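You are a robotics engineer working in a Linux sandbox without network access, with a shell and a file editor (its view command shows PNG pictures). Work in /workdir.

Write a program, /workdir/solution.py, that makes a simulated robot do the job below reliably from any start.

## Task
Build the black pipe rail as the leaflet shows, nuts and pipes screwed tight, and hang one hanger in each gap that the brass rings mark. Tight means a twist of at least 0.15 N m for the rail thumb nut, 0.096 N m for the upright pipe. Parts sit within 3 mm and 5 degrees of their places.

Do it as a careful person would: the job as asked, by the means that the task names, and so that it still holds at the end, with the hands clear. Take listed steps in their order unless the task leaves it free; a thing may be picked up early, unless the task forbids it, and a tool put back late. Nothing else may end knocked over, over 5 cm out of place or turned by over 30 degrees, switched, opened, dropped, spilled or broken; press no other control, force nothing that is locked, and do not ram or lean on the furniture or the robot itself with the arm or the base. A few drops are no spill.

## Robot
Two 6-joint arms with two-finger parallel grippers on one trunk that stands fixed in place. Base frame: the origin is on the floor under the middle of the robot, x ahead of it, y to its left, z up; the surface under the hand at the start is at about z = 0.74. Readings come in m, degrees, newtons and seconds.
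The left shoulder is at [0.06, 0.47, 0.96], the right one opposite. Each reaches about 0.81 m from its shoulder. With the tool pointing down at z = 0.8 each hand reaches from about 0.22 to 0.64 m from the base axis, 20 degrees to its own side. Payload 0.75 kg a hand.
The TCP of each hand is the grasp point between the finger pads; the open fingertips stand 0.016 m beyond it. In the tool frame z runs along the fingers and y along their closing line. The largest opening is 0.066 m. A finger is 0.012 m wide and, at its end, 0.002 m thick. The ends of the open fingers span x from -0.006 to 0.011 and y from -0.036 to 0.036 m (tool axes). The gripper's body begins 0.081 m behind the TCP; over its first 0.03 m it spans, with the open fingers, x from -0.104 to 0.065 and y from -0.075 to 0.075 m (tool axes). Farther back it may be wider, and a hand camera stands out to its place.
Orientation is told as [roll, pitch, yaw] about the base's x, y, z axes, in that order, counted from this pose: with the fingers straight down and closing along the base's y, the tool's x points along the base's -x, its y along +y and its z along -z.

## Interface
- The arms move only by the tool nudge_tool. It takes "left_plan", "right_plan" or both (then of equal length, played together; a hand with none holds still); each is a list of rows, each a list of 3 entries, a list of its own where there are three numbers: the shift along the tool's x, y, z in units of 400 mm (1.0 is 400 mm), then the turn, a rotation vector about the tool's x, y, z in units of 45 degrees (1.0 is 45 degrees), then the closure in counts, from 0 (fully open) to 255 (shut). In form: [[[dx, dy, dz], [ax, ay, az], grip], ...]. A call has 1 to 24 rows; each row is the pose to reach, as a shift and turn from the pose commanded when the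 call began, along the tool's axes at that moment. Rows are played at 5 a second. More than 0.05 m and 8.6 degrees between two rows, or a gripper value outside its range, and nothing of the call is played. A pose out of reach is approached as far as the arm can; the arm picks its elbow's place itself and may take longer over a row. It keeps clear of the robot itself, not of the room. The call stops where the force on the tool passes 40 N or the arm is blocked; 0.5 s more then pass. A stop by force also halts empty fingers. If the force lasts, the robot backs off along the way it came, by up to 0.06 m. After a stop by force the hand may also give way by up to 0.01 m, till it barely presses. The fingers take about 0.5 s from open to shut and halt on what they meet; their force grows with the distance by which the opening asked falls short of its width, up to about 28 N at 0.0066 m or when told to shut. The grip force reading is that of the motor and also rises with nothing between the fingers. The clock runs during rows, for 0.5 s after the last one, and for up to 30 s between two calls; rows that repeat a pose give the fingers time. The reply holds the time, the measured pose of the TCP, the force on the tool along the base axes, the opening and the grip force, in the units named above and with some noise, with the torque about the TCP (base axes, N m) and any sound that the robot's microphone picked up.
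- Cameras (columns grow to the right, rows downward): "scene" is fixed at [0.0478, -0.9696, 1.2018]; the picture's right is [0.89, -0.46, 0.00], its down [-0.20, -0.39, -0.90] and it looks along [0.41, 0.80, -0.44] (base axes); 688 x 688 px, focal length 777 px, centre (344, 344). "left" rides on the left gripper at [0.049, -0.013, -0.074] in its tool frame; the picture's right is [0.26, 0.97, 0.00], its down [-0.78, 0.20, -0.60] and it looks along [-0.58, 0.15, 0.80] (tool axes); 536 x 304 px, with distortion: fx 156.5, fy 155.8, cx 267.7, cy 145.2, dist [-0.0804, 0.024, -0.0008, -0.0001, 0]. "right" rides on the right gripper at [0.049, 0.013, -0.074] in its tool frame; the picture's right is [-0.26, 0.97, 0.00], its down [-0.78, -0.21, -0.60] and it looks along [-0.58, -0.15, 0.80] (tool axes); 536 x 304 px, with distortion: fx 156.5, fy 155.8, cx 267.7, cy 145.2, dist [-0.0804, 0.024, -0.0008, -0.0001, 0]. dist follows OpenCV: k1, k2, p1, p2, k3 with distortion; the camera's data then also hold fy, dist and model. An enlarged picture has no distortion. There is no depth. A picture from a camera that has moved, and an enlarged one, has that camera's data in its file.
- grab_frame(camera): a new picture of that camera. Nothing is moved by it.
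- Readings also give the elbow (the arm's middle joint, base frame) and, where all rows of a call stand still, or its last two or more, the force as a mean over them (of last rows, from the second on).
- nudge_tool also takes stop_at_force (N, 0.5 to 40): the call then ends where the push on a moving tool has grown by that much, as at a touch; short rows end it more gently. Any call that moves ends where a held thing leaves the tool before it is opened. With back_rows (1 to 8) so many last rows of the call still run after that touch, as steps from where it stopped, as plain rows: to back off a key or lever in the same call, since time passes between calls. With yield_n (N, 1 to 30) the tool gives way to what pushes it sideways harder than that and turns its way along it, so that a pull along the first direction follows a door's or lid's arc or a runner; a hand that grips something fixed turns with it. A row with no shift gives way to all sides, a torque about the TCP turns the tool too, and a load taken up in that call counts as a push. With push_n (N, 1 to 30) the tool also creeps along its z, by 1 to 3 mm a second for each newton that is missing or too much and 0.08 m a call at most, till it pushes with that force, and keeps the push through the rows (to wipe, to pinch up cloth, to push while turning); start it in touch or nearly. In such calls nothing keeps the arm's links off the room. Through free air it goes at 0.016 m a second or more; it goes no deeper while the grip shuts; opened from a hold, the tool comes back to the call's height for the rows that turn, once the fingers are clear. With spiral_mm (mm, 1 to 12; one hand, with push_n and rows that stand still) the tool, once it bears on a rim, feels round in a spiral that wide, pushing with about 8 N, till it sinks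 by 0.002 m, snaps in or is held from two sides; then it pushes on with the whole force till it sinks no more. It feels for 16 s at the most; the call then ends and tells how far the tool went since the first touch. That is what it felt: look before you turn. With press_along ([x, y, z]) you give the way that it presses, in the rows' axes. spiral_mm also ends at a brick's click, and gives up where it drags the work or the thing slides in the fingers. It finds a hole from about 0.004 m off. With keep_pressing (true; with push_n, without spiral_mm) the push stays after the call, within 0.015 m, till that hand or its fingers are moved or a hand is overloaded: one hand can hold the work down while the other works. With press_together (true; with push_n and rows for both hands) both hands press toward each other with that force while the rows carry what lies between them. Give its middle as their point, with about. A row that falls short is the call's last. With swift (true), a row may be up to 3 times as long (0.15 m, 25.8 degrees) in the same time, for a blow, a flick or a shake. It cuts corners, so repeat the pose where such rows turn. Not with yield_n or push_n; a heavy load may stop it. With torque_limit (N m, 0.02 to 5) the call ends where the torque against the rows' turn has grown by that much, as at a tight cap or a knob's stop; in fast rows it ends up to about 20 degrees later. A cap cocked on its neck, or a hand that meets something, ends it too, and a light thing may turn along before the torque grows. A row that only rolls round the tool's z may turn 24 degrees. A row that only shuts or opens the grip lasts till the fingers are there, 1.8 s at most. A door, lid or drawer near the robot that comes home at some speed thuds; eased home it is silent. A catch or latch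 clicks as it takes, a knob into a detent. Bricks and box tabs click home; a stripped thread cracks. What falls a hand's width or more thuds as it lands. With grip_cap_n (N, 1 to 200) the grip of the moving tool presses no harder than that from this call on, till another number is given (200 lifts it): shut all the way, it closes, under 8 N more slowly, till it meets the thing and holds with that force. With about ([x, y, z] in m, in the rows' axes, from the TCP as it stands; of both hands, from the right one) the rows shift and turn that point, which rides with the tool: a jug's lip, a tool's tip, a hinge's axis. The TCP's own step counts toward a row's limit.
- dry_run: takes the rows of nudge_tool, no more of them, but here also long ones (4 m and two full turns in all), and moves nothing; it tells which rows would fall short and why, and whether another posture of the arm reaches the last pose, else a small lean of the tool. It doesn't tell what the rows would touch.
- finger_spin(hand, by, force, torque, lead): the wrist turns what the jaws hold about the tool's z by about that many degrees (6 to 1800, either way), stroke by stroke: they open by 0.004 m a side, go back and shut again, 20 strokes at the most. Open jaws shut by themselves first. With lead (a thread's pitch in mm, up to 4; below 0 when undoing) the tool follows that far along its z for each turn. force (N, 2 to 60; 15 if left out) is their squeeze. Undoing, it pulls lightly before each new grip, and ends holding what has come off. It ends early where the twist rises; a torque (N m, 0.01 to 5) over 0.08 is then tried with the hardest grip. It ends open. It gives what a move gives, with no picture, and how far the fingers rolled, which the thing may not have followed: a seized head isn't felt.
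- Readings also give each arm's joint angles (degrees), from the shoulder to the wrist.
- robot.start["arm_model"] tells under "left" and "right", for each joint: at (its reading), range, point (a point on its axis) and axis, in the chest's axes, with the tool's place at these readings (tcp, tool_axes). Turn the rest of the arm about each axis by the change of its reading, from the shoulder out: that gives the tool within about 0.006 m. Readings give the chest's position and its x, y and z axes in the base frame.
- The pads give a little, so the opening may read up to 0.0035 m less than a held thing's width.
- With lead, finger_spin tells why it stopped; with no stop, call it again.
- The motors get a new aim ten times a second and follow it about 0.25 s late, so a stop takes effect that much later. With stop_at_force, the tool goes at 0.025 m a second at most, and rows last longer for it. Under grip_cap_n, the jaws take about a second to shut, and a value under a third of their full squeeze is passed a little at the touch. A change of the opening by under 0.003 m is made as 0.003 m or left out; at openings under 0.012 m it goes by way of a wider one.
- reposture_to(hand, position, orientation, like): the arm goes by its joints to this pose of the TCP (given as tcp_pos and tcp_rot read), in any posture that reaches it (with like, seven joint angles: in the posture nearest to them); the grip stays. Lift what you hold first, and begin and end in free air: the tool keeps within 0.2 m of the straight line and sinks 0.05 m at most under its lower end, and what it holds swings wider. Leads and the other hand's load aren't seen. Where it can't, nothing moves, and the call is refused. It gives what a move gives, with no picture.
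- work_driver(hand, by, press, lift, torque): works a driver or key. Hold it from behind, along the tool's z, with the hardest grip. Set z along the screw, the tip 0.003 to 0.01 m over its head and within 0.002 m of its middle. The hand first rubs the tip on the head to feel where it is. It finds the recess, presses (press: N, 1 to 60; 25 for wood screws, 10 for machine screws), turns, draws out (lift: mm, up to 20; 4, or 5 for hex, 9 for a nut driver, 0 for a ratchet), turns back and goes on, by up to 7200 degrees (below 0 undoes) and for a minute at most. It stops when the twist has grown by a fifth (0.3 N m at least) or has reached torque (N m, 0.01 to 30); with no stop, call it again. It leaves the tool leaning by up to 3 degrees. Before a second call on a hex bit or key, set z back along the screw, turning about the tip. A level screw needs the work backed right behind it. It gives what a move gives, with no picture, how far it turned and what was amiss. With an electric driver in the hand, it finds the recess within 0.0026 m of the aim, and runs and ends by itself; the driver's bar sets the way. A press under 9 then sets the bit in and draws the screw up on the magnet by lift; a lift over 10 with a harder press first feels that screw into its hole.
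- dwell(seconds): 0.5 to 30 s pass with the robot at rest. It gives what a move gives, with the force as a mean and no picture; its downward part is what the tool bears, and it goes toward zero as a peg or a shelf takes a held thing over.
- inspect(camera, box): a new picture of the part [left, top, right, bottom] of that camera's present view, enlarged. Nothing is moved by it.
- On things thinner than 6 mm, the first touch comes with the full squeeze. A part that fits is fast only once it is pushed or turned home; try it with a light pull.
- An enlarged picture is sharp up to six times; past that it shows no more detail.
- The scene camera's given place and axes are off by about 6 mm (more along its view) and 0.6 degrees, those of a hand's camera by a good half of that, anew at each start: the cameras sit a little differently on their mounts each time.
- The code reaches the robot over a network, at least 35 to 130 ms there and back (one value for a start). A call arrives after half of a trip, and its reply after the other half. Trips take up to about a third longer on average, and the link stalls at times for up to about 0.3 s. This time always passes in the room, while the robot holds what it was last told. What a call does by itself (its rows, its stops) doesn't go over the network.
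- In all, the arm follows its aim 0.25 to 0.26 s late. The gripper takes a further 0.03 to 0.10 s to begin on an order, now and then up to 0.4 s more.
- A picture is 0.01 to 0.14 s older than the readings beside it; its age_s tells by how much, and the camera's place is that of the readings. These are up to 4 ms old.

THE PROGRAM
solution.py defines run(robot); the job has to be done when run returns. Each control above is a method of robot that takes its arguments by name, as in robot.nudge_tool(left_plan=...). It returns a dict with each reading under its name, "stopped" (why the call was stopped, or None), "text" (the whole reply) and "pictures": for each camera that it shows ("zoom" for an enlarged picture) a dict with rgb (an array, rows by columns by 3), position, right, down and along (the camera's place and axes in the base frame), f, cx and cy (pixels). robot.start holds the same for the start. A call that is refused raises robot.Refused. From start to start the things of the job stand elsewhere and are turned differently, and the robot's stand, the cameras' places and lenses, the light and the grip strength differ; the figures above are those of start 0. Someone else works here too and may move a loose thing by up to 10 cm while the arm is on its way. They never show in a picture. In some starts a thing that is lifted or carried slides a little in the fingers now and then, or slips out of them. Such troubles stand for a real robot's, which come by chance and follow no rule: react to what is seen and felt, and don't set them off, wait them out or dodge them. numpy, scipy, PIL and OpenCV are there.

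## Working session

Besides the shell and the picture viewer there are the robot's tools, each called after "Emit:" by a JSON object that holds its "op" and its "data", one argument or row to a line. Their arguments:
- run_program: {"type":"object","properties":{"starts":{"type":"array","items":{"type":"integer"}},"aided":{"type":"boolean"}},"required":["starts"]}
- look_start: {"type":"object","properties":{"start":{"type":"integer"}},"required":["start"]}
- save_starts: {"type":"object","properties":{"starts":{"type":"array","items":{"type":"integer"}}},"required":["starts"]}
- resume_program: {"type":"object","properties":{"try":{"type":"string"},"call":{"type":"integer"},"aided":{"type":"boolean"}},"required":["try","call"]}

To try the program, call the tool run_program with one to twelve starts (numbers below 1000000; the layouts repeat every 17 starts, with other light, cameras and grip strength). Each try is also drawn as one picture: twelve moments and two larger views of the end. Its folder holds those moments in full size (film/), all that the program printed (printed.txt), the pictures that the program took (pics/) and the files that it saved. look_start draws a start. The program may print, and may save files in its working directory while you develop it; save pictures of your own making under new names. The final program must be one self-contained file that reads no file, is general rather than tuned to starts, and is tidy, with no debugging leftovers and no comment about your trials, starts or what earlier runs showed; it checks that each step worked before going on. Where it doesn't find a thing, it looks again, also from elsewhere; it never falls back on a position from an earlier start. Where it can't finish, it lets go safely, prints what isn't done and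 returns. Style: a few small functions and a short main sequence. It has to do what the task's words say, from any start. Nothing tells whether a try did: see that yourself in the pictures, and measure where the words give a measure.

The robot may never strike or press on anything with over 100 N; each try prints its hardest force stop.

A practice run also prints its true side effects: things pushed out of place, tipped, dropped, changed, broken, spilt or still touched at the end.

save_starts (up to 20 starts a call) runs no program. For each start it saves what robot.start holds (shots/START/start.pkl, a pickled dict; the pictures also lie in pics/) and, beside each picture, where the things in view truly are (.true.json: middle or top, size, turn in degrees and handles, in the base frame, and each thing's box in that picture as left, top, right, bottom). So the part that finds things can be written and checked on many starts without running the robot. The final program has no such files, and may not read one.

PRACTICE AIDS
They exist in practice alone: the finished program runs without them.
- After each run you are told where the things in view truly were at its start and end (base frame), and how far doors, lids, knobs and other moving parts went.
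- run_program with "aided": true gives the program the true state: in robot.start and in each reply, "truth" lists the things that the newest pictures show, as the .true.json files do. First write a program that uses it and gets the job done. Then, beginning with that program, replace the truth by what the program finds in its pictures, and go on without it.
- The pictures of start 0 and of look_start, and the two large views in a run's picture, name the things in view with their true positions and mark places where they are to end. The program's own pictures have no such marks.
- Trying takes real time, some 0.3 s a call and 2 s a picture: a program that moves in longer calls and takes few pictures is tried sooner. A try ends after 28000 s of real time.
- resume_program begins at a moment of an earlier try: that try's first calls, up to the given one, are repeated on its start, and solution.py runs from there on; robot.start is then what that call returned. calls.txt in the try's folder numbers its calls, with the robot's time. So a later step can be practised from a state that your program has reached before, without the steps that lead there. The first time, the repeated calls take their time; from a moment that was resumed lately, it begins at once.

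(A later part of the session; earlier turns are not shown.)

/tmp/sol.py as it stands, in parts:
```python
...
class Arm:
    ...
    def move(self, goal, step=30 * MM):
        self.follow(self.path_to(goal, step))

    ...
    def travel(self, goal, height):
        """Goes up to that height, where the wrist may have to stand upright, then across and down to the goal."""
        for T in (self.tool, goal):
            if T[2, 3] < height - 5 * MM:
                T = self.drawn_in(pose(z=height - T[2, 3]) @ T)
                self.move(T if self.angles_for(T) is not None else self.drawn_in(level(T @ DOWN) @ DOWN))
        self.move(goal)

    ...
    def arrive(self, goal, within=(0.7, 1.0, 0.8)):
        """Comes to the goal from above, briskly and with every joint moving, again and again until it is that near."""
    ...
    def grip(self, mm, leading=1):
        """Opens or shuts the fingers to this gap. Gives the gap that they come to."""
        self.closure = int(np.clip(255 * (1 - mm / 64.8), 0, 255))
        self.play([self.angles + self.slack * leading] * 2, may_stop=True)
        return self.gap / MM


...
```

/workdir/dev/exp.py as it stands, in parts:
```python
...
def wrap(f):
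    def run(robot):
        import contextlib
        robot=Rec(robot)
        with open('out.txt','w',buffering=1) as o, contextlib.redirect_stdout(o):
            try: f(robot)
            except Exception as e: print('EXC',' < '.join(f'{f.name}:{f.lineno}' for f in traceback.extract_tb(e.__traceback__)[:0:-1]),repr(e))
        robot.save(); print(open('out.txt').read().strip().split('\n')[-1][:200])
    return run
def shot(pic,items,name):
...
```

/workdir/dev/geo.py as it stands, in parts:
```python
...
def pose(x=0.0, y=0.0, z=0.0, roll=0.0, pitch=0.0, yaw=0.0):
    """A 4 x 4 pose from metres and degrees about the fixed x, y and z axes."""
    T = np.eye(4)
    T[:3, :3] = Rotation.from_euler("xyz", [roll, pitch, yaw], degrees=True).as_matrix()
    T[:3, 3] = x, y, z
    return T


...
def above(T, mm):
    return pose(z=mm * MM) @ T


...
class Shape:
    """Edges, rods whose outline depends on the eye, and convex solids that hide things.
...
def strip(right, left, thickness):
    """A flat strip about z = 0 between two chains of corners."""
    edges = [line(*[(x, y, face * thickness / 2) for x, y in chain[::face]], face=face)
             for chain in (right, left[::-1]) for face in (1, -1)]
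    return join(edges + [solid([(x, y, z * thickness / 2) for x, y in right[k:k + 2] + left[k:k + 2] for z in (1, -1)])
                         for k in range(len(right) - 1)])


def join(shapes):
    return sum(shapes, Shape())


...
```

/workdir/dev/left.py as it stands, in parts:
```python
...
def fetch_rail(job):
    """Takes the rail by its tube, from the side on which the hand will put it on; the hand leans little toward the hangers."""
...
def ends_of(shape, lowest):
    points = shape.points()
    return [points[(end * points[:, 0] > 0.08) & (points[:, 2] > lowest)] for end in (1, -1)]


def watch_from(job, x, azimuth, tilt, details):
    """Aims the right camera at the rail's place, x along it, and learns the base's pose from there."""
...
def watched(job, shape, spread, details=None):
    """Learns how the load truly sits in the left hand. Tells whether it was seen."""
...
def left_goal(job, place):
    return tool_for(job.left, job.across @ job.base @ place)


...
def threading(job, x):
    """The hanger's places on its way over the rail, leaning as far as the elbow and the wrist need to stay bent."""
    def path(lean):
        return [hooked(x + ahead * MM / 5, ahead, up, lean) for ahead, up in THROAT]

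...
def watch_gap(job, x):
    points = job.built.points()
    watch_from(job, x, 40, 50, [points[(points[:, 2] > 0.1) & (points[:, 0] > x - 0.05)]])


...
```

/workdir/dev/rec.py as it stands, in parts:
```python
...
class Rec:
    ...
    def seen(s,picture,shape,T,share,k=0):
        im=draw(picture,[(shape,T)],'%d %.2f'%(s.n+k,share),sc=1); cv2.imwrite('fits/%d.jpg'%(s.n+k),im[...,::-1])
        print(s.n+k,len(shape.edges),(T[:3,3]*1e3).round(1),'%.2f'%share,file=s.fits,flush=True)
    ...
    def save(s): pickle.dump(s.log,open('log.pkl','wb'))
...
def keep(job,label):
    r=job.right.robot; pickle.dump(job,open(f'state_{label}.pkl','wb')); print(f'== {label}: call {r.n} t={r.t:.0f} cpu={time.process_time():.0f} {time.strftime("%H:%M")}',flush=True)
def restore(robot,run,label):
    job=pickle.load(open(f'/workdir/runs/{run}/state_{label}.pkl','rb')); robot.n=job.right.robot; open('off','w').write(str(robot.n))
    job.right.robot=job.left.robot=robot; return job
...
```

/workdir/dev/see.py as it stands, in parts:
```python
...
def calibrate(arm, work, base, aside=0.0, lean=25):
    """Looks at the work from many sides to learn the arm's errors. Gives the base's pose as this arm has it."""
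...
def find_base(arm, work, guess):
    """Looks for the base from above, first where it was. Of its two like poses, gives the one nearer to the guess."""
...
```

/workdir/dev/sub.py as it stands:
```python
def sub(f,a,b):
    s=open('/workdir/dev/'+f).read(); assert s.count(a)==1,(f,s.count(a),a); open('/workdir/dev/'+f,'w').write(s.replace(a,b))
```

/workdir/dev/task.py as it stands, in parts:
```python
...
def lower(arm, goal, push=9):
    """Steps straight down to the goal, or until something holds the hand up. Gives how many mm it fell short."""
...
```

Emit:
{"op": "run_program", "data": {
  "starts": [248,249,250,251,252,253,254,255,256,257,258,259]
}}

```text
start 248: the program ran to its end; ended at 2428 s after 1908 calls; force stops 0; side effects: none; picture: runs/070_start248/film.png
truly, at the start (base frame, m): oak base middle [0.416, -0.201, 0.761], turned -179.0 degrees; pipe flange middle [0.372, -0.45, 0.752], turned -90.0 degrees; brass collar middle [0.495, -0.448, 0.754], turned -176.0 degrees; pipe flange middle [0.372, -0.542, 0.752], turned -90.0 degrees; brass collar middle [0.472, -0.5, 0.754], turned 42.0 degrees; oak brace middle [0.42, -0.614, 0.763], turned 0.0 degrees; top rail middle [0.414, 0.225, 0.765], turned 3.0 degrees; small hanger middle [0.296, 0.101, 0.796], turned 3.0 degrees; small hanger middle [0.33, 0.103, 0.796], turned 3.0 degrees; small hanger middle [0.364, 0.104, 0.796], turned 3.0 degrees; small hanger middle [0.398, 0.106, 0.796], turned 3.0 degrees; small hanger middle [0.432, 0.108, 0.796], turned 3.0 degrees; small hanger middle [0.465, 0.11, 0.796], turned 3.0 degrees; rail thumb nut middle [0.295, -0.381, 0.75], turned -72.0 degrees; rail thumb nut middle [0.297, -0.331, 0.75], turned 135.0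 degrees; upright pipe middle [0.535, -0.45, 0.819], turned -90.0 degrees
truly, at the end (base frame, m): oak base middle [0.398, -0.121, 0.761], turned -166.0 degrees; pipe flange middle [0.519, -0.092, 0.77], turned -166.0 degrees; brass collar middle [0.519, -0.092, 0.789], turned 176.0 degrees; pipe flange middle [0.276, -0.151, 0.77], turned 14.0 degrees; brass collar middle [0.277, -0.152, 0.789], turned 159.0 degrees; oak brace middle [0.398, -0.12, 0.804], turned 14.0 degrees; top rail middle [0.398, -0.122, 0.924], turned 13.0 degrees; small hanger middle [0.477, -0.104, 0.894], turned 13.0 degrees; small hanger middle [0.447, -0.111, 0.894], turned 13.0 degrees; small hanger middle [0.416, -0.118, 0.894], turned 13.0 degrees; small hanger middle [0.385, -0.126, 0.894], turned 13.0 degrees; small hanger middle [0.352, -0.134, 0.894], turned 13.0 degrees; small hanger middle [0.321, -0.141, 0.894], turned 13.0 degrees; rail thumb nut middle [0.526, -0.119, 0.777], turned 6.0 degrees; rail thumb nut middle [0.513, -0.064, 0.777], turned -176.0 degrees; upright pipe middle [0.519, -0.092, 0.842], turned -50.0 degrees
DONE

start 249: the program ran to its end; ended at 2982 s after 2307 calls; force stops 1, the hardest at 40 N; side effects: none; picture: runs/070_start249/film.png
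truly, at the start (base frame, m): oak base middle [0.391, -0.106, 0.761], turned -84.0 degrees; pipe flange middle [0.327, -0.355, 0.752], turned -92.0 degrees; brass collar middle [0.267, -0.281, 0.75], turned 89.0 degrees; pipe flange middle [0.323, -0.447, 0.752], turned -92.0 degrees; brass collar middle [0.42, -0.423, 0.754], turned -82.0 degrees; oak brace middle [0.368, -0.521, 0.763], turned -2.0 degrees; top rail middle [0.365, 0.314, 0.765], turned 3.0 degrees; small hanger middle [0.246, 0.19, 0.796], turned 3.0 degrees; small hanger middle [0.279, 0.192, 0.796], turned 3.0 degrees; small hanger middle [0.313, 0.194, 0.796], turned 3.0 degrees; small hanger middle [0.347, 0.195, 0.796], turned 3.0 degrees; small hanger middle [0.381, 0.197, 0.796], turned 3.0 degrees; small hanger middle [0.415, 0.199, 0.796], turned 3.0 degrees; rail thumb nut middle [0.251, -0.333, 0.754], turned -92.0 degrees; rail thumb nut middle [0.249, -0.376, 0.754], turned -92.0 degrees; upright pipe middle [0.49, -0.362, 0.819], turned -92.0 degrees
truly, at the end (base frame, m): oak base middle [0.389, -0.103, 0.761], turned 12.0 degrees; pipe flange middle [0.511, -0.079, 0.77], turned -168.0 degrees; brass collar middle [0.511, -0.078, 0.789], turned -169.0 degrees; pipe flange middle [0.267, -0.128, 0.77], turned -168.0 degrees; brass collar middle [0.267, -0.127, 0.789], turned 2.0 degrees; oak brace middle [0.388, -0.102, 0.804], turned 11.0 degrees; top rail middle [0.39, -0.104, 0.924], turned 11.0 degrees; small hanger middle [0.469, -0.089, 0.894], turned 11.0 degrees; small hanger middle [0.438, -0.095, 0.894], turned 11.0 degrees; small hanger middle [0.406, -0.101, 0.894], turned 11.0 degrees; small hanger middle [0.374, -0.108, 0.894], turned 11.0 degrees; small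 hanger middle [0.344, -0.114, 0.894], turned 11.0 degrees; small hanger middle [0.311, -0.12, 0.894], turned 11.0 degrees; rail thumb nut middle [0.517, -0.105, 0.777], turned -102.0 degrees; rail thumb nut middle [0.261, -0.101, 0.777], turned -159.0 degrees; upright pipe middle [0.511, -0.079, 0.842], turned -46.0 degrees
DONE

start 250: the program ran to its end; ended at 2422 s after 1879 calls; force stops 0; side effects: none; picture: runs/070_start250/film.png
truly, at the start (base frame, m): oak base middle [0.419, -0.165, 0.761], turned -175.0 degrees; pipe flange middle [0.372, -0.4, 0.752], turned -90.0 degrees; brass collar middle [0.495, -0.496, 0.754], turned 138.0 degrees; pipe flange middle [0.372, -0.492, 0.752], turned -90.0 degrees; brass collar middle [0.468, -0.449, 0.754], turned -67.0 degrees; oak brace middle [0.42, -0.564, 0.763], turned 0.0 degrees; top rail middle [0.42, 0.263, 0.765], turned 0.0 degrees; small hanger middle [0.295, 0.145, 0.796], turned 0.0 degrees; small hanger middle [0.329, 0.145, 0.796], turned 0.0 degrees; small hanger middle [0.363, 0.145, 0.796], turned 0.0 degrees; small hanger middle [0.397, 0.145, 0.796], turned 0.0 degrees; small hanger middle [0.431, 0.145, 0.796], turned 0.0 degrees; small hanger middle [0.465, 0.145, 0.796], turned 0.0 degrees; rail thumb nut middle [0.295, -0.381, 0.754], turned -90.0 degrees; rail thumb nut middle [0.276, -0.293, 0.75], turned 172.0 degrees; upright pipe middle [0.535, -0.4, 0.819], turned -90.0 degrees
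truly, at the end (base frame, m): oak base middle [0.414, -0.123, 0.761], turned -168.0 degrees; pipe flange middle [0.537, -0.097, 0.77], turned -168.0 degrees; brass collar middle [0.292, -0.15, 0.789], turned -120.0 degrees; pipe flange middle [0.292, -0.15, 0.77], turned 12.0 degrees; brass collar middle [0.537, -0.097, 0.789], turned -65.0 degrees; oak brace middle [0.414, -0.122, 0.804], turned 12.0 degrees; top rail middle [0.414, -0.124, 0.924], turned 12.0 degrees; small hanger middle [0.492, -0.108, 0.894], turned 12.0 degrees; small hanger middle [0.46, -0.115, 0.894], turned 12.0 degrees; small hanger middle [0.43, -0.122, 0.894], turned 12.0 degrees; small hanger middle [0.399, -0.129, 0.894], turned 12.0 degrees; small hanger middle [0.365, -0.136, 0.894], turned 12.0 degrees; small hanger middle [0.336, -0.142, 0.894], turned 12.0 degrees; rail thumb nut middle [0.542, -0.124, 0.777], turned -28.0 degrees; rail thumb nut middle [0.53, -0.069, 0.777], turned 169.0 degrees; upright pipe middle [0.537, -0.097, 0.842], turned -38.0 degrees
DONE

start 251: the program ran to its end; ended at 2596 s after 1916 calls; force stops 0; side effects: none; picture: runs/070_start251/film.png
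truly, at the start (base frame, m): oak base middle [0.406, -0.104, 0.761], turned -83.0 degrees; pipe flange middle [0.339, -0.354, 0.752], turned -90.0 degrees; brass collar middle [0.448, -0.352, 0.754], turned 39.0 degrees; pipe flange middle [0.338, -0.446, 0.752], turned -90.0 degrees; brass collar middle [0.413, -0.424, 0.754], turned 111.0 degrees; oak brace middle [0.386, -0.518, 0.763], turned 0.0 degrees; top rail middle [0.38, 0.319, 0.765], turned -2.0 degrees; small hanger middle [0.251, 0.206, 0.796], turned -2.0 degrees; small hanger middle [0.284, 0.204, 0.796], turned -2.0 degrees; small hanger middle [0.318, 0.203, 0.796], turned -2.0 degrees; small hanger middle [0.352, 0.202, 0.796], turned -2.0 degrees; small hanger middle [0.386, 0.201, 0.796], turned -2.0 degrees; small hanger middle [0.42, 0.2, 0.796], turned -2.0 degrees; rail thumb nut middle [0.262, -0.334, 0.754], turned -90.0 degrees; rail thumb nut middle [0.256, -0.288, 0.75], turned -163.0 degrees; upright pipe middle [0.502, -0.355, 0.819], turned -90.0 degrees
truly, at the end (base frame, m): oak base middle [0.402, -0.126, 0.761], turned 13.0 degrees; pipe flange middle [0.524, -0.099, 0.77], turned -167.0 degrees; brass collar middle [0.523, -0.1, 0.789], turned 35.0 degrees; pipe flange middle [0.28, -0.154, 0.77], turned -167.0 degrees; brass collar middle [0.28, -0.153, 0.789], turned -177.0 degrees; oak brace middle [0.402, -0.125, 0.804], turned 13.0 degrees; top rail middle [0.401, -0.128, 0.924], turned 13.0 degrees; small hanger middle [0.48, -0.111, 0.894], turned 13.0 degrees; small hanger middle [0.448, -0.118, 0.894], turned 13.0 degrees; small hanger middle [0.419, -0.125, 0.894], turned 13.0 degrees; small hanger middle [0.388, -0.132, 0.894], turned 13.0 degrees; small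 hanger middle [0.355, -0.139, 0.894], turned 13.0 degrees; small hanger middle [0.324, -0.145, 0.894], turned 12.0 degrees; rail thumb nut middle [0.53, -0.126, 0.777], turned -100.0 degrees; rail thumb nut middle [0.518, -0.071, 0.777], turned -126.0 degrees; upright pipe middle [0.524, -0.099, 0.842], turned -61.0 degrees
DONE

start 252: the program ran to its end; ended at 3166 s after 2546 calls; force stops 0; side effects: none; picture: runs/070_start252/film.png
truly, at the start (base frame, m): oak base middle [0.478, -0.091, 0.761], turned -84.0 degrees; pipe flange middle [0.381, -0.345, 0.752], turned -88.0 degrees; brass collar middle [0.489, -0.351, 0.754], turned -5.0 degrees; pipe flange middle [0.384, -0.437, 0.752], turned -88.0 degrees; brass collar middle [0.457, -0.42, 0.754], turned 114.0 degrees; oak brace middle [0.435, -0.507, 0.763], turned 2.0 degrees; top rail middle [0.435, 0.319, 0.765], turned 0.0 degrees; small hanger middle [0.311, 0.2, 0.796], turned 0.0 degrees; small hanger middle [0.345, 0.2, 0.796], turned 0.0 degrees; small hanger middle [0.379, 0.2, 0.796], turned 0.0 degrees; small hanger middle [0.413, 0.201, 0.796], turned 0.0 degrees; small hanger middle [0.447, 0.201, 0.796], turned 0.0 degrees; small hanger middle [0.481, 0.201, 0.796], turned 0.0 degrees; rail thumb nut middle [0.304, -0.328, 0.754], turned -88.0 degrees; rail thumb nut middle [0.271, -0.218, 0.75], turned -76.0 degrees; upright pipe middle [0.544, -0.339, 0.819], turned -88.0 degrees
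truly, at the end (base frame, m): oak base middle [0.417, -0.112, 0.761], turned 11.0 degrees; pipe flange middle [0.54, -0.088, 0.77], turned -169.0 degrees; brass collar middle [0.54, -0.088, 0.789], turned 21.0 degrees; pipe flange middle [0.293, -0.136, 0.77], turned -169.0 degrees; brass collar middle [0.294, -0.136, 0.789], turned -176.0 degrees; oak brace middle [0.417, -0.111, 0.804], turned 11.0 degrees; top rail middle [0.417, -0.113, 0.924], turned 11.0 degrees; small hanger middle [0.496, -0.098, 0.894], turned 11.0 degrees; small hanger middle [0.463, -0.104, 0.894], turned 11.0 degrees; small hanger middle [0.432, -0.11, 0.894], turned 11.0 degrees; small hanger middle [0.4, -0.117, 0.894], turned 11.0 degrees; small hanger middle [0.368, -0.123, 0.894], turned 11.0 degrees; small hanger middle [0.337, -0.129, 0.894], turned 11.0 degrees; rail thumb nut middle [0.545, -0.116, 0.777], turned -42.0 degrees; rail thumb nut middle [0.534, -0.061, 0.777], turned -38.0 degrees; upright pipe middle [0.54, -0.088, 0.842], turned -60.0 degrees
DONE

start 253: the program ran to its end; ended at 3184 s after 2492 calls; force stops 0; side effects: rail top is still touched; rail top does not stay where it was left; picture: runs/070_start253/film.png
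truly, at the start (base frame, m): oak base middle [0.43, -0.1, 0.761], turned -90.0 degrees; pipe flange middle [0.369, -0.352, 0.752], turned -86.0 degrees; brass collar middle [0.457, -0.345, 0.754], turned -86.0 degrees; pipe flange middle [0.376, -0.444, 0.752], turned -86.0 degrees; brass collar middle [0.494, -0.43, 0.754], turned 99.0 degrees; oak brace middle [0.429, -0.512, 0.763], turned 4.0 degrees; top rail middle [0.463, 0.37, 0.763], turned 25.0 degrees; small hanger middle [0.309, 0.188, 0.796], turned 1.0 degrees; small hanger middle [0.343, 0.188, 0.796], turned 1.0 degrees; small hanger middle [0.377, 0.189, 0.796], turned 1.0 degrees; small hanger middle [0.411, 0.189, 0.796], turned 1.0 degrees; small hanger middle [0.445, 0.19, 0.796], turned 1.0 degrees; small hanger middle [0.479, 0.191, 0.796], turned 1.0 degrees; rail thumb nut middle [0.272, -0.422, 0.754], turned -87.0 degrees; rail thumb nut middle [0.294, -0.382, 0.754], turned -86.0 degrees; upright pipe middle [0.531, -0.34, 0.819], turned -86.0 degrees
truly, at the end (base frame, m): oak base middle [0.419, -0.111, 0.761], turned 14.0 degrees; pipe flange middle [0.541, -0.081, 0.77], turned -166.0 degrees; brass collar middle [0.542, -0.081, 0.789], turned -61.0 degrees; pipe flange middle [0.298, -0.141, 0.77], turned -166.0 degrees; brass collar middle [0.298, -0.142, 0.789], turned -176.0 degrees; oak brace middle [0.42, -0.109, 0.804], turned 14.0 degrees; top rail middle [0.418, -0.105, 0.944], turned 15.0 degrees; small hanger middle [0.309, 0.188, 0.796], turned 1.0 degrees; small hanger middle [0.343, 0.188, 0.796], turned 1.0 degrees; small hanger middle [0.377, 0.189, 0.796], turned 1.0 degrees; small hanger middle [0.411, 0.189, 0.796], turned 1.0 degrees; small hanger middle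 [0.445, 0.19, 0.796], turned 1.0 degrees; small hanger middle [0.479, 0.191, 0.796], turned 1.0 degrees; rail thumb nut middle [0.291, -0.114, 0.777], turned -65.0 degrees; rail thumb nut middle [0.547, -0.108, 0.777], turned -32.0 degrees; upright pipe middle [0.541, -0.081, 0.842], turned -60.0 degrees
FAILED 15 the top rail

start 254: the program ran to its end; ended at 2322 s after 1779 calls; force stops 0; side effects: none; picture: runs/070_start254/film.png
truly, at the start (base frame, m): oak base middle [0.388, -0.199, 0.761], turned 7.0 degrees; pipe flange middle [0.318, -0.445, 0.752], turned -94.0 degrees; brass collar middle [0.274, -0.326, 0.75], turned 136.0 degrees; pipe flange middle [0.312, -0.537, 0.752], turned -94.0 degrees; brass collar middle [0.392, -0.446, 0.754], turned -83.0 degrees; oak brace middle [0.355, -0.612, 0.763], turned -4.0 degrees; top rail middle [0.38, 0.206, 0.765], turned -2.0 degrees; small hanger middle [0.251, 0.092, 0.796], turned -2.0 degrees; small hanger middle [0.285, 0.091, 0.796], turned -2.0 degrees; small hanger middle [0.319, 0.09, 0.796], turned -2.0 degrees; small hanger middle [0.353, 0.089, 0.796], turned -2.0 degrees; small hanger middle [0.387, 0.088, 0.796], turned -2.0 degrees; small hanger middle [0.421, 0.087, 0.796], turned -2.0 degrees; rail thumb nut middle [0.243, -0.421, 0.754], turned -94.0 degrees; rail thumb nut middle [0.226, -0.324, 0.75], turned 83.0 degrees; upright pipe middle [0.481, -0.457, 0.819], turned -94.0 degrees
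truly, at the end (base frame, m): oak base middle [0.396, -0.131, 0.761], turned 18.0 degrees; pipe flange middle [0.515, -0.092, 0.77], turned -162.0 degrees; brass collar middle [0.516, -0.092, 0.789], turned -131.0 degrees; pipe flange middle [0.278, -0.17, 0.77], turned 18.0 degrees; brass collar middle [0.277, -0.17, 0.789], turned 26.0 degrees; oak brace middle [0.397, -0.129, 0.804], turned 18.0 degrees; top rail middle [0.397, -0.132, 0.924], turned 18.0 degrees; small hanger middle [0.251, 0.092, 0.796], turned -2.0 degrees; small hanger middle [0.285, 0.091, 0.796], turned -2.0 degrees; small hanger middle [0.473, -0.108, 0.894], turned 18.0 degrees; small hanger middle [0.443, -0.118, 0.894], turned 18.0 degrees; small hanger middle [0.413, -0.127, 0.894], turned 18.0 degrees; small hanger middle [0.383, -0.137, 0.894], turned 18.0 degrees; rail thumb nut middle [0.523, -0.119, 0.777], turned 9.0 degrees; rail thumb nut middle [0.506, -0.066, 0.777], turned 4.0 degrees; upright pipe middle [0.515, -0.092, 0.842], turned -46.0 degrees
FAILED 20 a hanger

start 255: the program ran to its end; ended at 2929 s after 2162 calls; force stops 0; side effects: none; picture: runs/070_start255/film.png
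truly, at the start (base frame, m): oak base middle [0.408, -0.157, 0.761], turned -91.0 degrees; pipe flange middle [0.372, -0.4, 0.752], turned -90.0 degrees; brass collar middle [0.436, -0.395, 0.754], turned 93.0 degrees; pipe flange middle [0.372, -0.492, 0.752], turned -90.0 degrees; brass collar middle [0.47, -0.459, 0.754], turned -47.0 degrees; oak brace middle [0.42, -0.564, 0.763], turned 0.0 degrees; top rail middle [0.38, 0.282, 0.763], turned 164.0 degrees; small hanger middle [0.298, 0.15, 0.796], turned -4.0 degrees; small hanger middle [0.332, 0.148, 0.796], turned -4.0 degrees; small hanger middle [0.366, 0.146, 0.796], turned -4.0 degrees; small hanger middle [0.4, 0.143, 0.796], turned -4.0 degrees; small hanger middle [0.434, 0.141, 0.796], turned -4.0 degrees; small hanger middle [0.468, 0.138, 0.796], turned -4.0 degrees; rail thumb nut middle [0.295, -0.381, 0.754], turned -90.0 degrees; rail thumb nut middle [0.275, -0.273, 0.75], turned 144.0 degrees; upright pipe middle [0.535, -0.4, 0.819], turned -90.0 degrees
truly, at the end (base frame, m): oak base middle [0.411, -0.116, 0.761], turned 16.0 degrees; pipe flange middle [0.532, -0.081, 0.77], turned -164.0 degrees; brass collar middle [0.533, -0.081, 0.789], turned 93.0 degrees; pipe flange middle [0.292, -0.15, 0.77], turned 16.0 degrees; brass collar middle [0.292, -0.151, 0.789], turned 29.0 degrees; oak brace middle [0.413, -0.114, 0.804], turned 16.0 degrees; top rail middle [0.412, -0.117, 0.924], turned -164.0 degrees; small hanger middle [0.49, -0.095, 0.894], turned 16.0 degrees; small hanger middle [0.459, -0.104, 0.894], turned 16.0 degrees; small hanger middle [0.43, -0.112, 0.894], turned 15.0 degrees; small hanger middle [0.4, -0.121, 0.894], turned 16.0 degrees; small hanger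 middle [0.367, -0.13, 0.894], turned 16.0 degrees; small hanger middle [0.335, -0.139, 0.894], turned 16.0 degrees; rail thumb nut middle [0.284, -0.124, 0.777], turned -26.0 degrees; rail thumb nut middle [0.524, -0.054, 0.777], turned 179.0 degrees; upright pipe middle [0.532, -0.081, 0.842], turned -53.0 degrees
DONE

start 256: the program ran to its end; ended at 3124 s after 2471 calls; force stops 0; side effects: none; picture: runs/070_start256/film.png
truly, at the start (base frame, m): oak base middle [0.478, -0.13, 0.761], turned 8.0 degrees; pipe flange middle [0.422, -0.4, 0.752], turned -90.0 degrees; brass collar middle [0.556, -0.27, 0.75], turned -99.0 degrees; pipe flange middle [0.422, -0.492, 0.752], turned -90.0 degrees; brass collar middle [0.506, -0.505, 0.754], turned 147.0 degrees; oak brace middle [0.47, -0.564, 0.763], turned 0.0 degrees; top rail middle [0.472, 0.26, 0.765], turned 2.0 degrees; small hanger middle [0.351, 0.139, 0.796], turned 2.0 degrees; small hanger middle [0.385, 0.14, 0.796], turned 2.0 degrees; small hanger middle [0.419, 0.141, 0.796], turned 2.0 degrees; small hanger middle [0.453, 0.142, 0.796], turned 2.0 degrees; small hanger middle [0.487, 0.143, 0.796], turned 2.0 degrees; small hanger middle [0.521, 0.144, 0.796], turned 2.0 degrees; rail thumb nut middle [0.345, -0.381, 0.754], turned -90.0 degrees; rail thumb nut middle [0.325, -0.461, 0.754], turned 134.0 degrees; upright pipe middle [0.585, -0.4, 0.819], turned -90.0 degrees
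truly, at the end (base frame, m): oak base middle [0.466, -0.118, 0.761], turned 26.0 degrees; pipe flange middle [0.58, -0.064, 0.77], turned -154.0 degrees; brass collar middle [0.579, -0.063, 0.789], turned -89.0 degrees; pipe flange middle [0.353, -0.172, 0.77], turned -154.0 degrees; brass collar middle [0.353, -0.173, 0.789], turned 175.0 degrees; oak brace middle [0.466, -0.117, 0.804], turned 26.0 degrees; top rail middle [0.466, -0.119, 0.924], turned 26.0 degrees; small hanger middle [0.538, -0.085, 0.894], turned 26.0 degrees; small hanger middle [0.51, -0.098, 0.894], turned 26.0 degrees; small hanger middle [0.48, -0.113, 0.894], turned 26.0 degrees; small hanger middle [0.453, -0.126, 0.894], turned 26.0 degrees; small hanger middle [0.425, -0.14, 0.894], turned 26.0 degrees; small hanger middle [0.395, -0.154, 0.894], turned 26.0 degrees; rail thumb nut middle [0.591, -0.089, 0.777], turned -9.0 degrees; rail thumb nut middle [0.342, -0.147, 0.777], turned -137.0 degrees; upright pipe middle [0.58, -0.064, 0.842], turned -22.0 degrees
DONE

start 257: the program ran to its end; ended at 2961 s after 2345 calls; force stops 0; side effects: none; picture: runs/070_start257/film.png
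truly, at the start (base frame, m): oak base middle [0.492, -0.15, 0.761], turned 105.0 degrees; pipe flange middle [0.422, -0.4, 0.752], turned -90.0 degrees; brass collar middle [0.535, -0.405, 0.754], turned 138.0 degrees; pipe flange middle [0.422, -0.492, 0.752], turned -90.0 degrees; brass collar middle [0.504, -0.456, 0.754], turned 72.0 degrees; oak brace middle [0.47, -0.564, 0.763], turned 0.0 degrees; top rail middle [0.463, 0.267, 0.765], turned 2.0 degrees; small hanger middle [0.342, 0.145, 0.796], turned 2.0 degrees; small hanger middle [0.376, 0.146, 0.796], turned 2.0 degrees; small hanger middle [0.41, 0.147, 0.796], turned 2.0 degrees; small hanger middle [0.444, 0.148, 0.796], turned 2.0 degrees; small hanger middle [0.478, 0.15, 0.796], turned 2.0 degrees; small hanger middle [0.512, 0.151, 0.796], turned 2.0 degrees; rail thumb nut middle [0.329, -0.34, 0.752], turned 81.0 degrees; rail thumb nut middle [0.345, -0.424, 0.754], turned -90.0 degrees; upright pipe middle [0.585, -0.4, 0.819], turned -90.0 degrees
truly, at the end (base frame, m): oak base middle [0.459, -0.12, 0.761], turned -155.0 degrees; pipe flange middle [0.572, -0.068, 0.77], turned -155.0 degrees; brass collar middle [0.572, -0.068, 0.789], turned 148.0 degrees; pipe flange middle [0.346, -0.174, 0.77], turned 25.0 degrees; brass collar middle [0.346, -0.175, 0.789], turned 102.0 degrees; oak brace middle [0.46, -0.12, 0.804], turned 25.0 degrees; top rail middle [0.459, -0.122, 0.924], turned 25.0 degrees; small hanger middle [0.534, -0.087, 0.894], turned 25.0 degrees; small hanger middle [0.506, -0.101, 0.894], turned 25.0 degrees; small hanger middle [0.475, -0.115, 0.894], turned 25.0 degrees; small hanger middle [0.448, -0.128, 0.894], turned 25.0 degrees; small hanger middle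 [0.419, -0.142, 0.894], turned 25.0 degrees; small hanger middle [0.389, -0.156, 0.894], turned 25.0 degrees; rail thumb nut middle [0.584, -0.092, 0.777], turned 125.0 degrees; rail thumb nut middle [0.334, -0.148, 0.777], turned -14.0 degrees; upright pipe middle [0.572, -0.068, 0.842], turned -49.0 degrees
DONE

start 258: the program ran to its end; ended at 2905 s after 2326 calls; force stops 0; side effects: none; picture: runs/070_start258/film.png
truly, at the start (base frame, m): oak base middle [0.441, -0.083, 0.761], turned 89.0 degrees; pipe flange middle [0.412, -0.354, 0.752], turned -90.0 degrees; brass collar middle [0.523, -0.354, 0.754], turned -125.0 degrees; pipe flange middle [0.412, -0.446, 0.752], turned -90.0 degrees; brass collar middle [0.529, -0.458, 0.754], turned 172.0 degrees; oak brace middle [0.461, -0.518, 0.763], turned 0.0 degrees; top rail middle [0.476, 0.327, 0.765], turned 1.0 degrees; small hanger middle [0.353, 0.207, 0.796], turned 1.0 degrees; small hanger middle [0.387, 0.208, 0.796], turned 1.0 degrees; small hanger middle [0.421, 0.208, 0.796], turned 1.0 degrees; small hanger middle [0.455, 0.209, 0.796], turned 1.0 degrees; small hanger middle [0.489, 0.209, 0.796], turned 1.0 degrees; small hanger middle [0.523, 0.21, 0.796], turned 1.0 degrees; rail thumb nut middle [0.324, -0.217, 0.75], turned -26.0 degrees; rail thumb nut middle [0.335, -0.378, 0.754], turned -90.0 degrees; upright pipe middle [0.575, -0.354, 0.819], turned -90.0 degrees
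truly, at the end (base frame, m): oak base middle [0.45, -0.115, 0.761], turned -165.0 degrees; pipe flange middle [0.57, -0.083, 0.77], turned -165.0 degrees; brass collar middle [0.57, -0.082, 0.789], turned -93.0 degrees; pipe flange middle [0.329, -0.147, 0.77], turned -165.0 degrees; brass collar middle [0.329, -0.147, 0.789], turned -118.0 degrees; oak brace middle [0.448, -0.114, 0.804], turned 15.0 degrees; top rail middle [0.45, -0.116, 0.924], turned 15.0 degrees; small hanger middle [0.528, -0.095, 0.894], turned 15.0 degrees; small hanger middle [0.496, -0.104, 0.894], turned 15.0 degrees; small hanger middle [0.465, -0.112, 0.894], turned 15.0 degrees; small hanger middle [0.435, -0.12, 0.894], turned 15.0 degrees; small hanger middle [0.403, -0.129, 0.894], turned 15.0 degrees; small hanger middle [0.373, -0.137, 0.894], turned 14.0 degrees; rail thumb nut middle [0.564, -0.056, 0.777], turned 87.0 degrees; rail thumb nut middle [0.322, -0.12, 0.777], turned -4.0 degrees; upright pipe middle [0.57, -0.083, 0.842], turned -57.0 degrees
DONE

start 259: the program ran to its end; ended at 2781 s after 2269 calls; force stops 0; side effects: none; picture: runs/070_start259/film.png
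truly, at the start (base frame, m): oak base middle [0.476, -0.099, 0.761], turned -98.0 degrees; pipe flange middle [0.372, -0.35, 0.752], turned -90.0 degrees; brass collar middle [0.489, -0.36, 0.754], turned 63.0 degrees; pipe flange middle [0.372, -0.442, 0.752], turned -90.0 degrees; brass collar middle [0.437, -0.38, 0.754], turned -10.0 degrees; oak brace middle [0.42, -0.514, 0.763], turned 0.0 degrees; top rail middle [0.43, 0.327, 0.765], turned -2.0 degrees; small hanger middle [0.301, 0.214, 0.796], turned -2.0 degrees; small hanger middle [0.335, 0.213, 0.796], turned -2.0 degrees; small hanger middle [0.369, 0.212, 0.796], turned -2.0 degrees; small hanger middle [0.403, 0.21, 0.796], turned -2.0 degrees; small hanger middle [0.437, 0.209, 0.796], turned -2.0 degrees; small hanger middle [0.471, 0.208, 0.796], turned -2.0 degrees; rail thumb nut middle [0.295, -0.331, 0.754], turned -90.0 degrees; rail thumb nut middle [0.295, -0.374, 0.754], turned -90.0 degrees; upright pipe middle [0.535, -0.35, 0.819], turned -90.0 degrees
truly, at the end (base frame, m): oak base middle [0.415, -0.129, 0.761], turned -161.0 degrees; pipe flange middle [0.533, -0.09, 0.77], turned -162.0 degrees; brass collar middle [0.534, -0.09, 0.789], turned 65.0 degrees; pipe flange middle [0.297, -0.169, 0.77], turned -161.0 degrees; brass collar middle [0.298, -0.169, 0.789], turned 83.0 degrees; oak brace middle [0.416, -0.128, 0.804], turned 18.0 degrees; top rail middle [0.416, -0.13, 0.924], turned 18.0 degrees; small hanger middle [0.493, -0.105, 0.894], turned 18.0 degrees; small hanger middle [0.461, -0.116, 0.894], turned 18.0 degrees; small hanger middle [0.432, -0.126, 0.894], turned 18.0 degrees; small hanger middle [0.401, -0.136, 0.894], turned 18.0 degrees; small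 hanger middle [0.373, -0.145, 0.894], turned 18.0 degrees; small hanger middle [0.342, -0.155, 0.894], turned 18.0 degrees; rail thumb nut middle [0.543, -0.116, 0.777], turned -62.0 degrees; rail thumb nut middle [0.288, -0.142, 0.777], turned -18.0 degrees; upright pipe middle [0.533, -0.09, 0.842], turned -57.0 degrees
DONE
```

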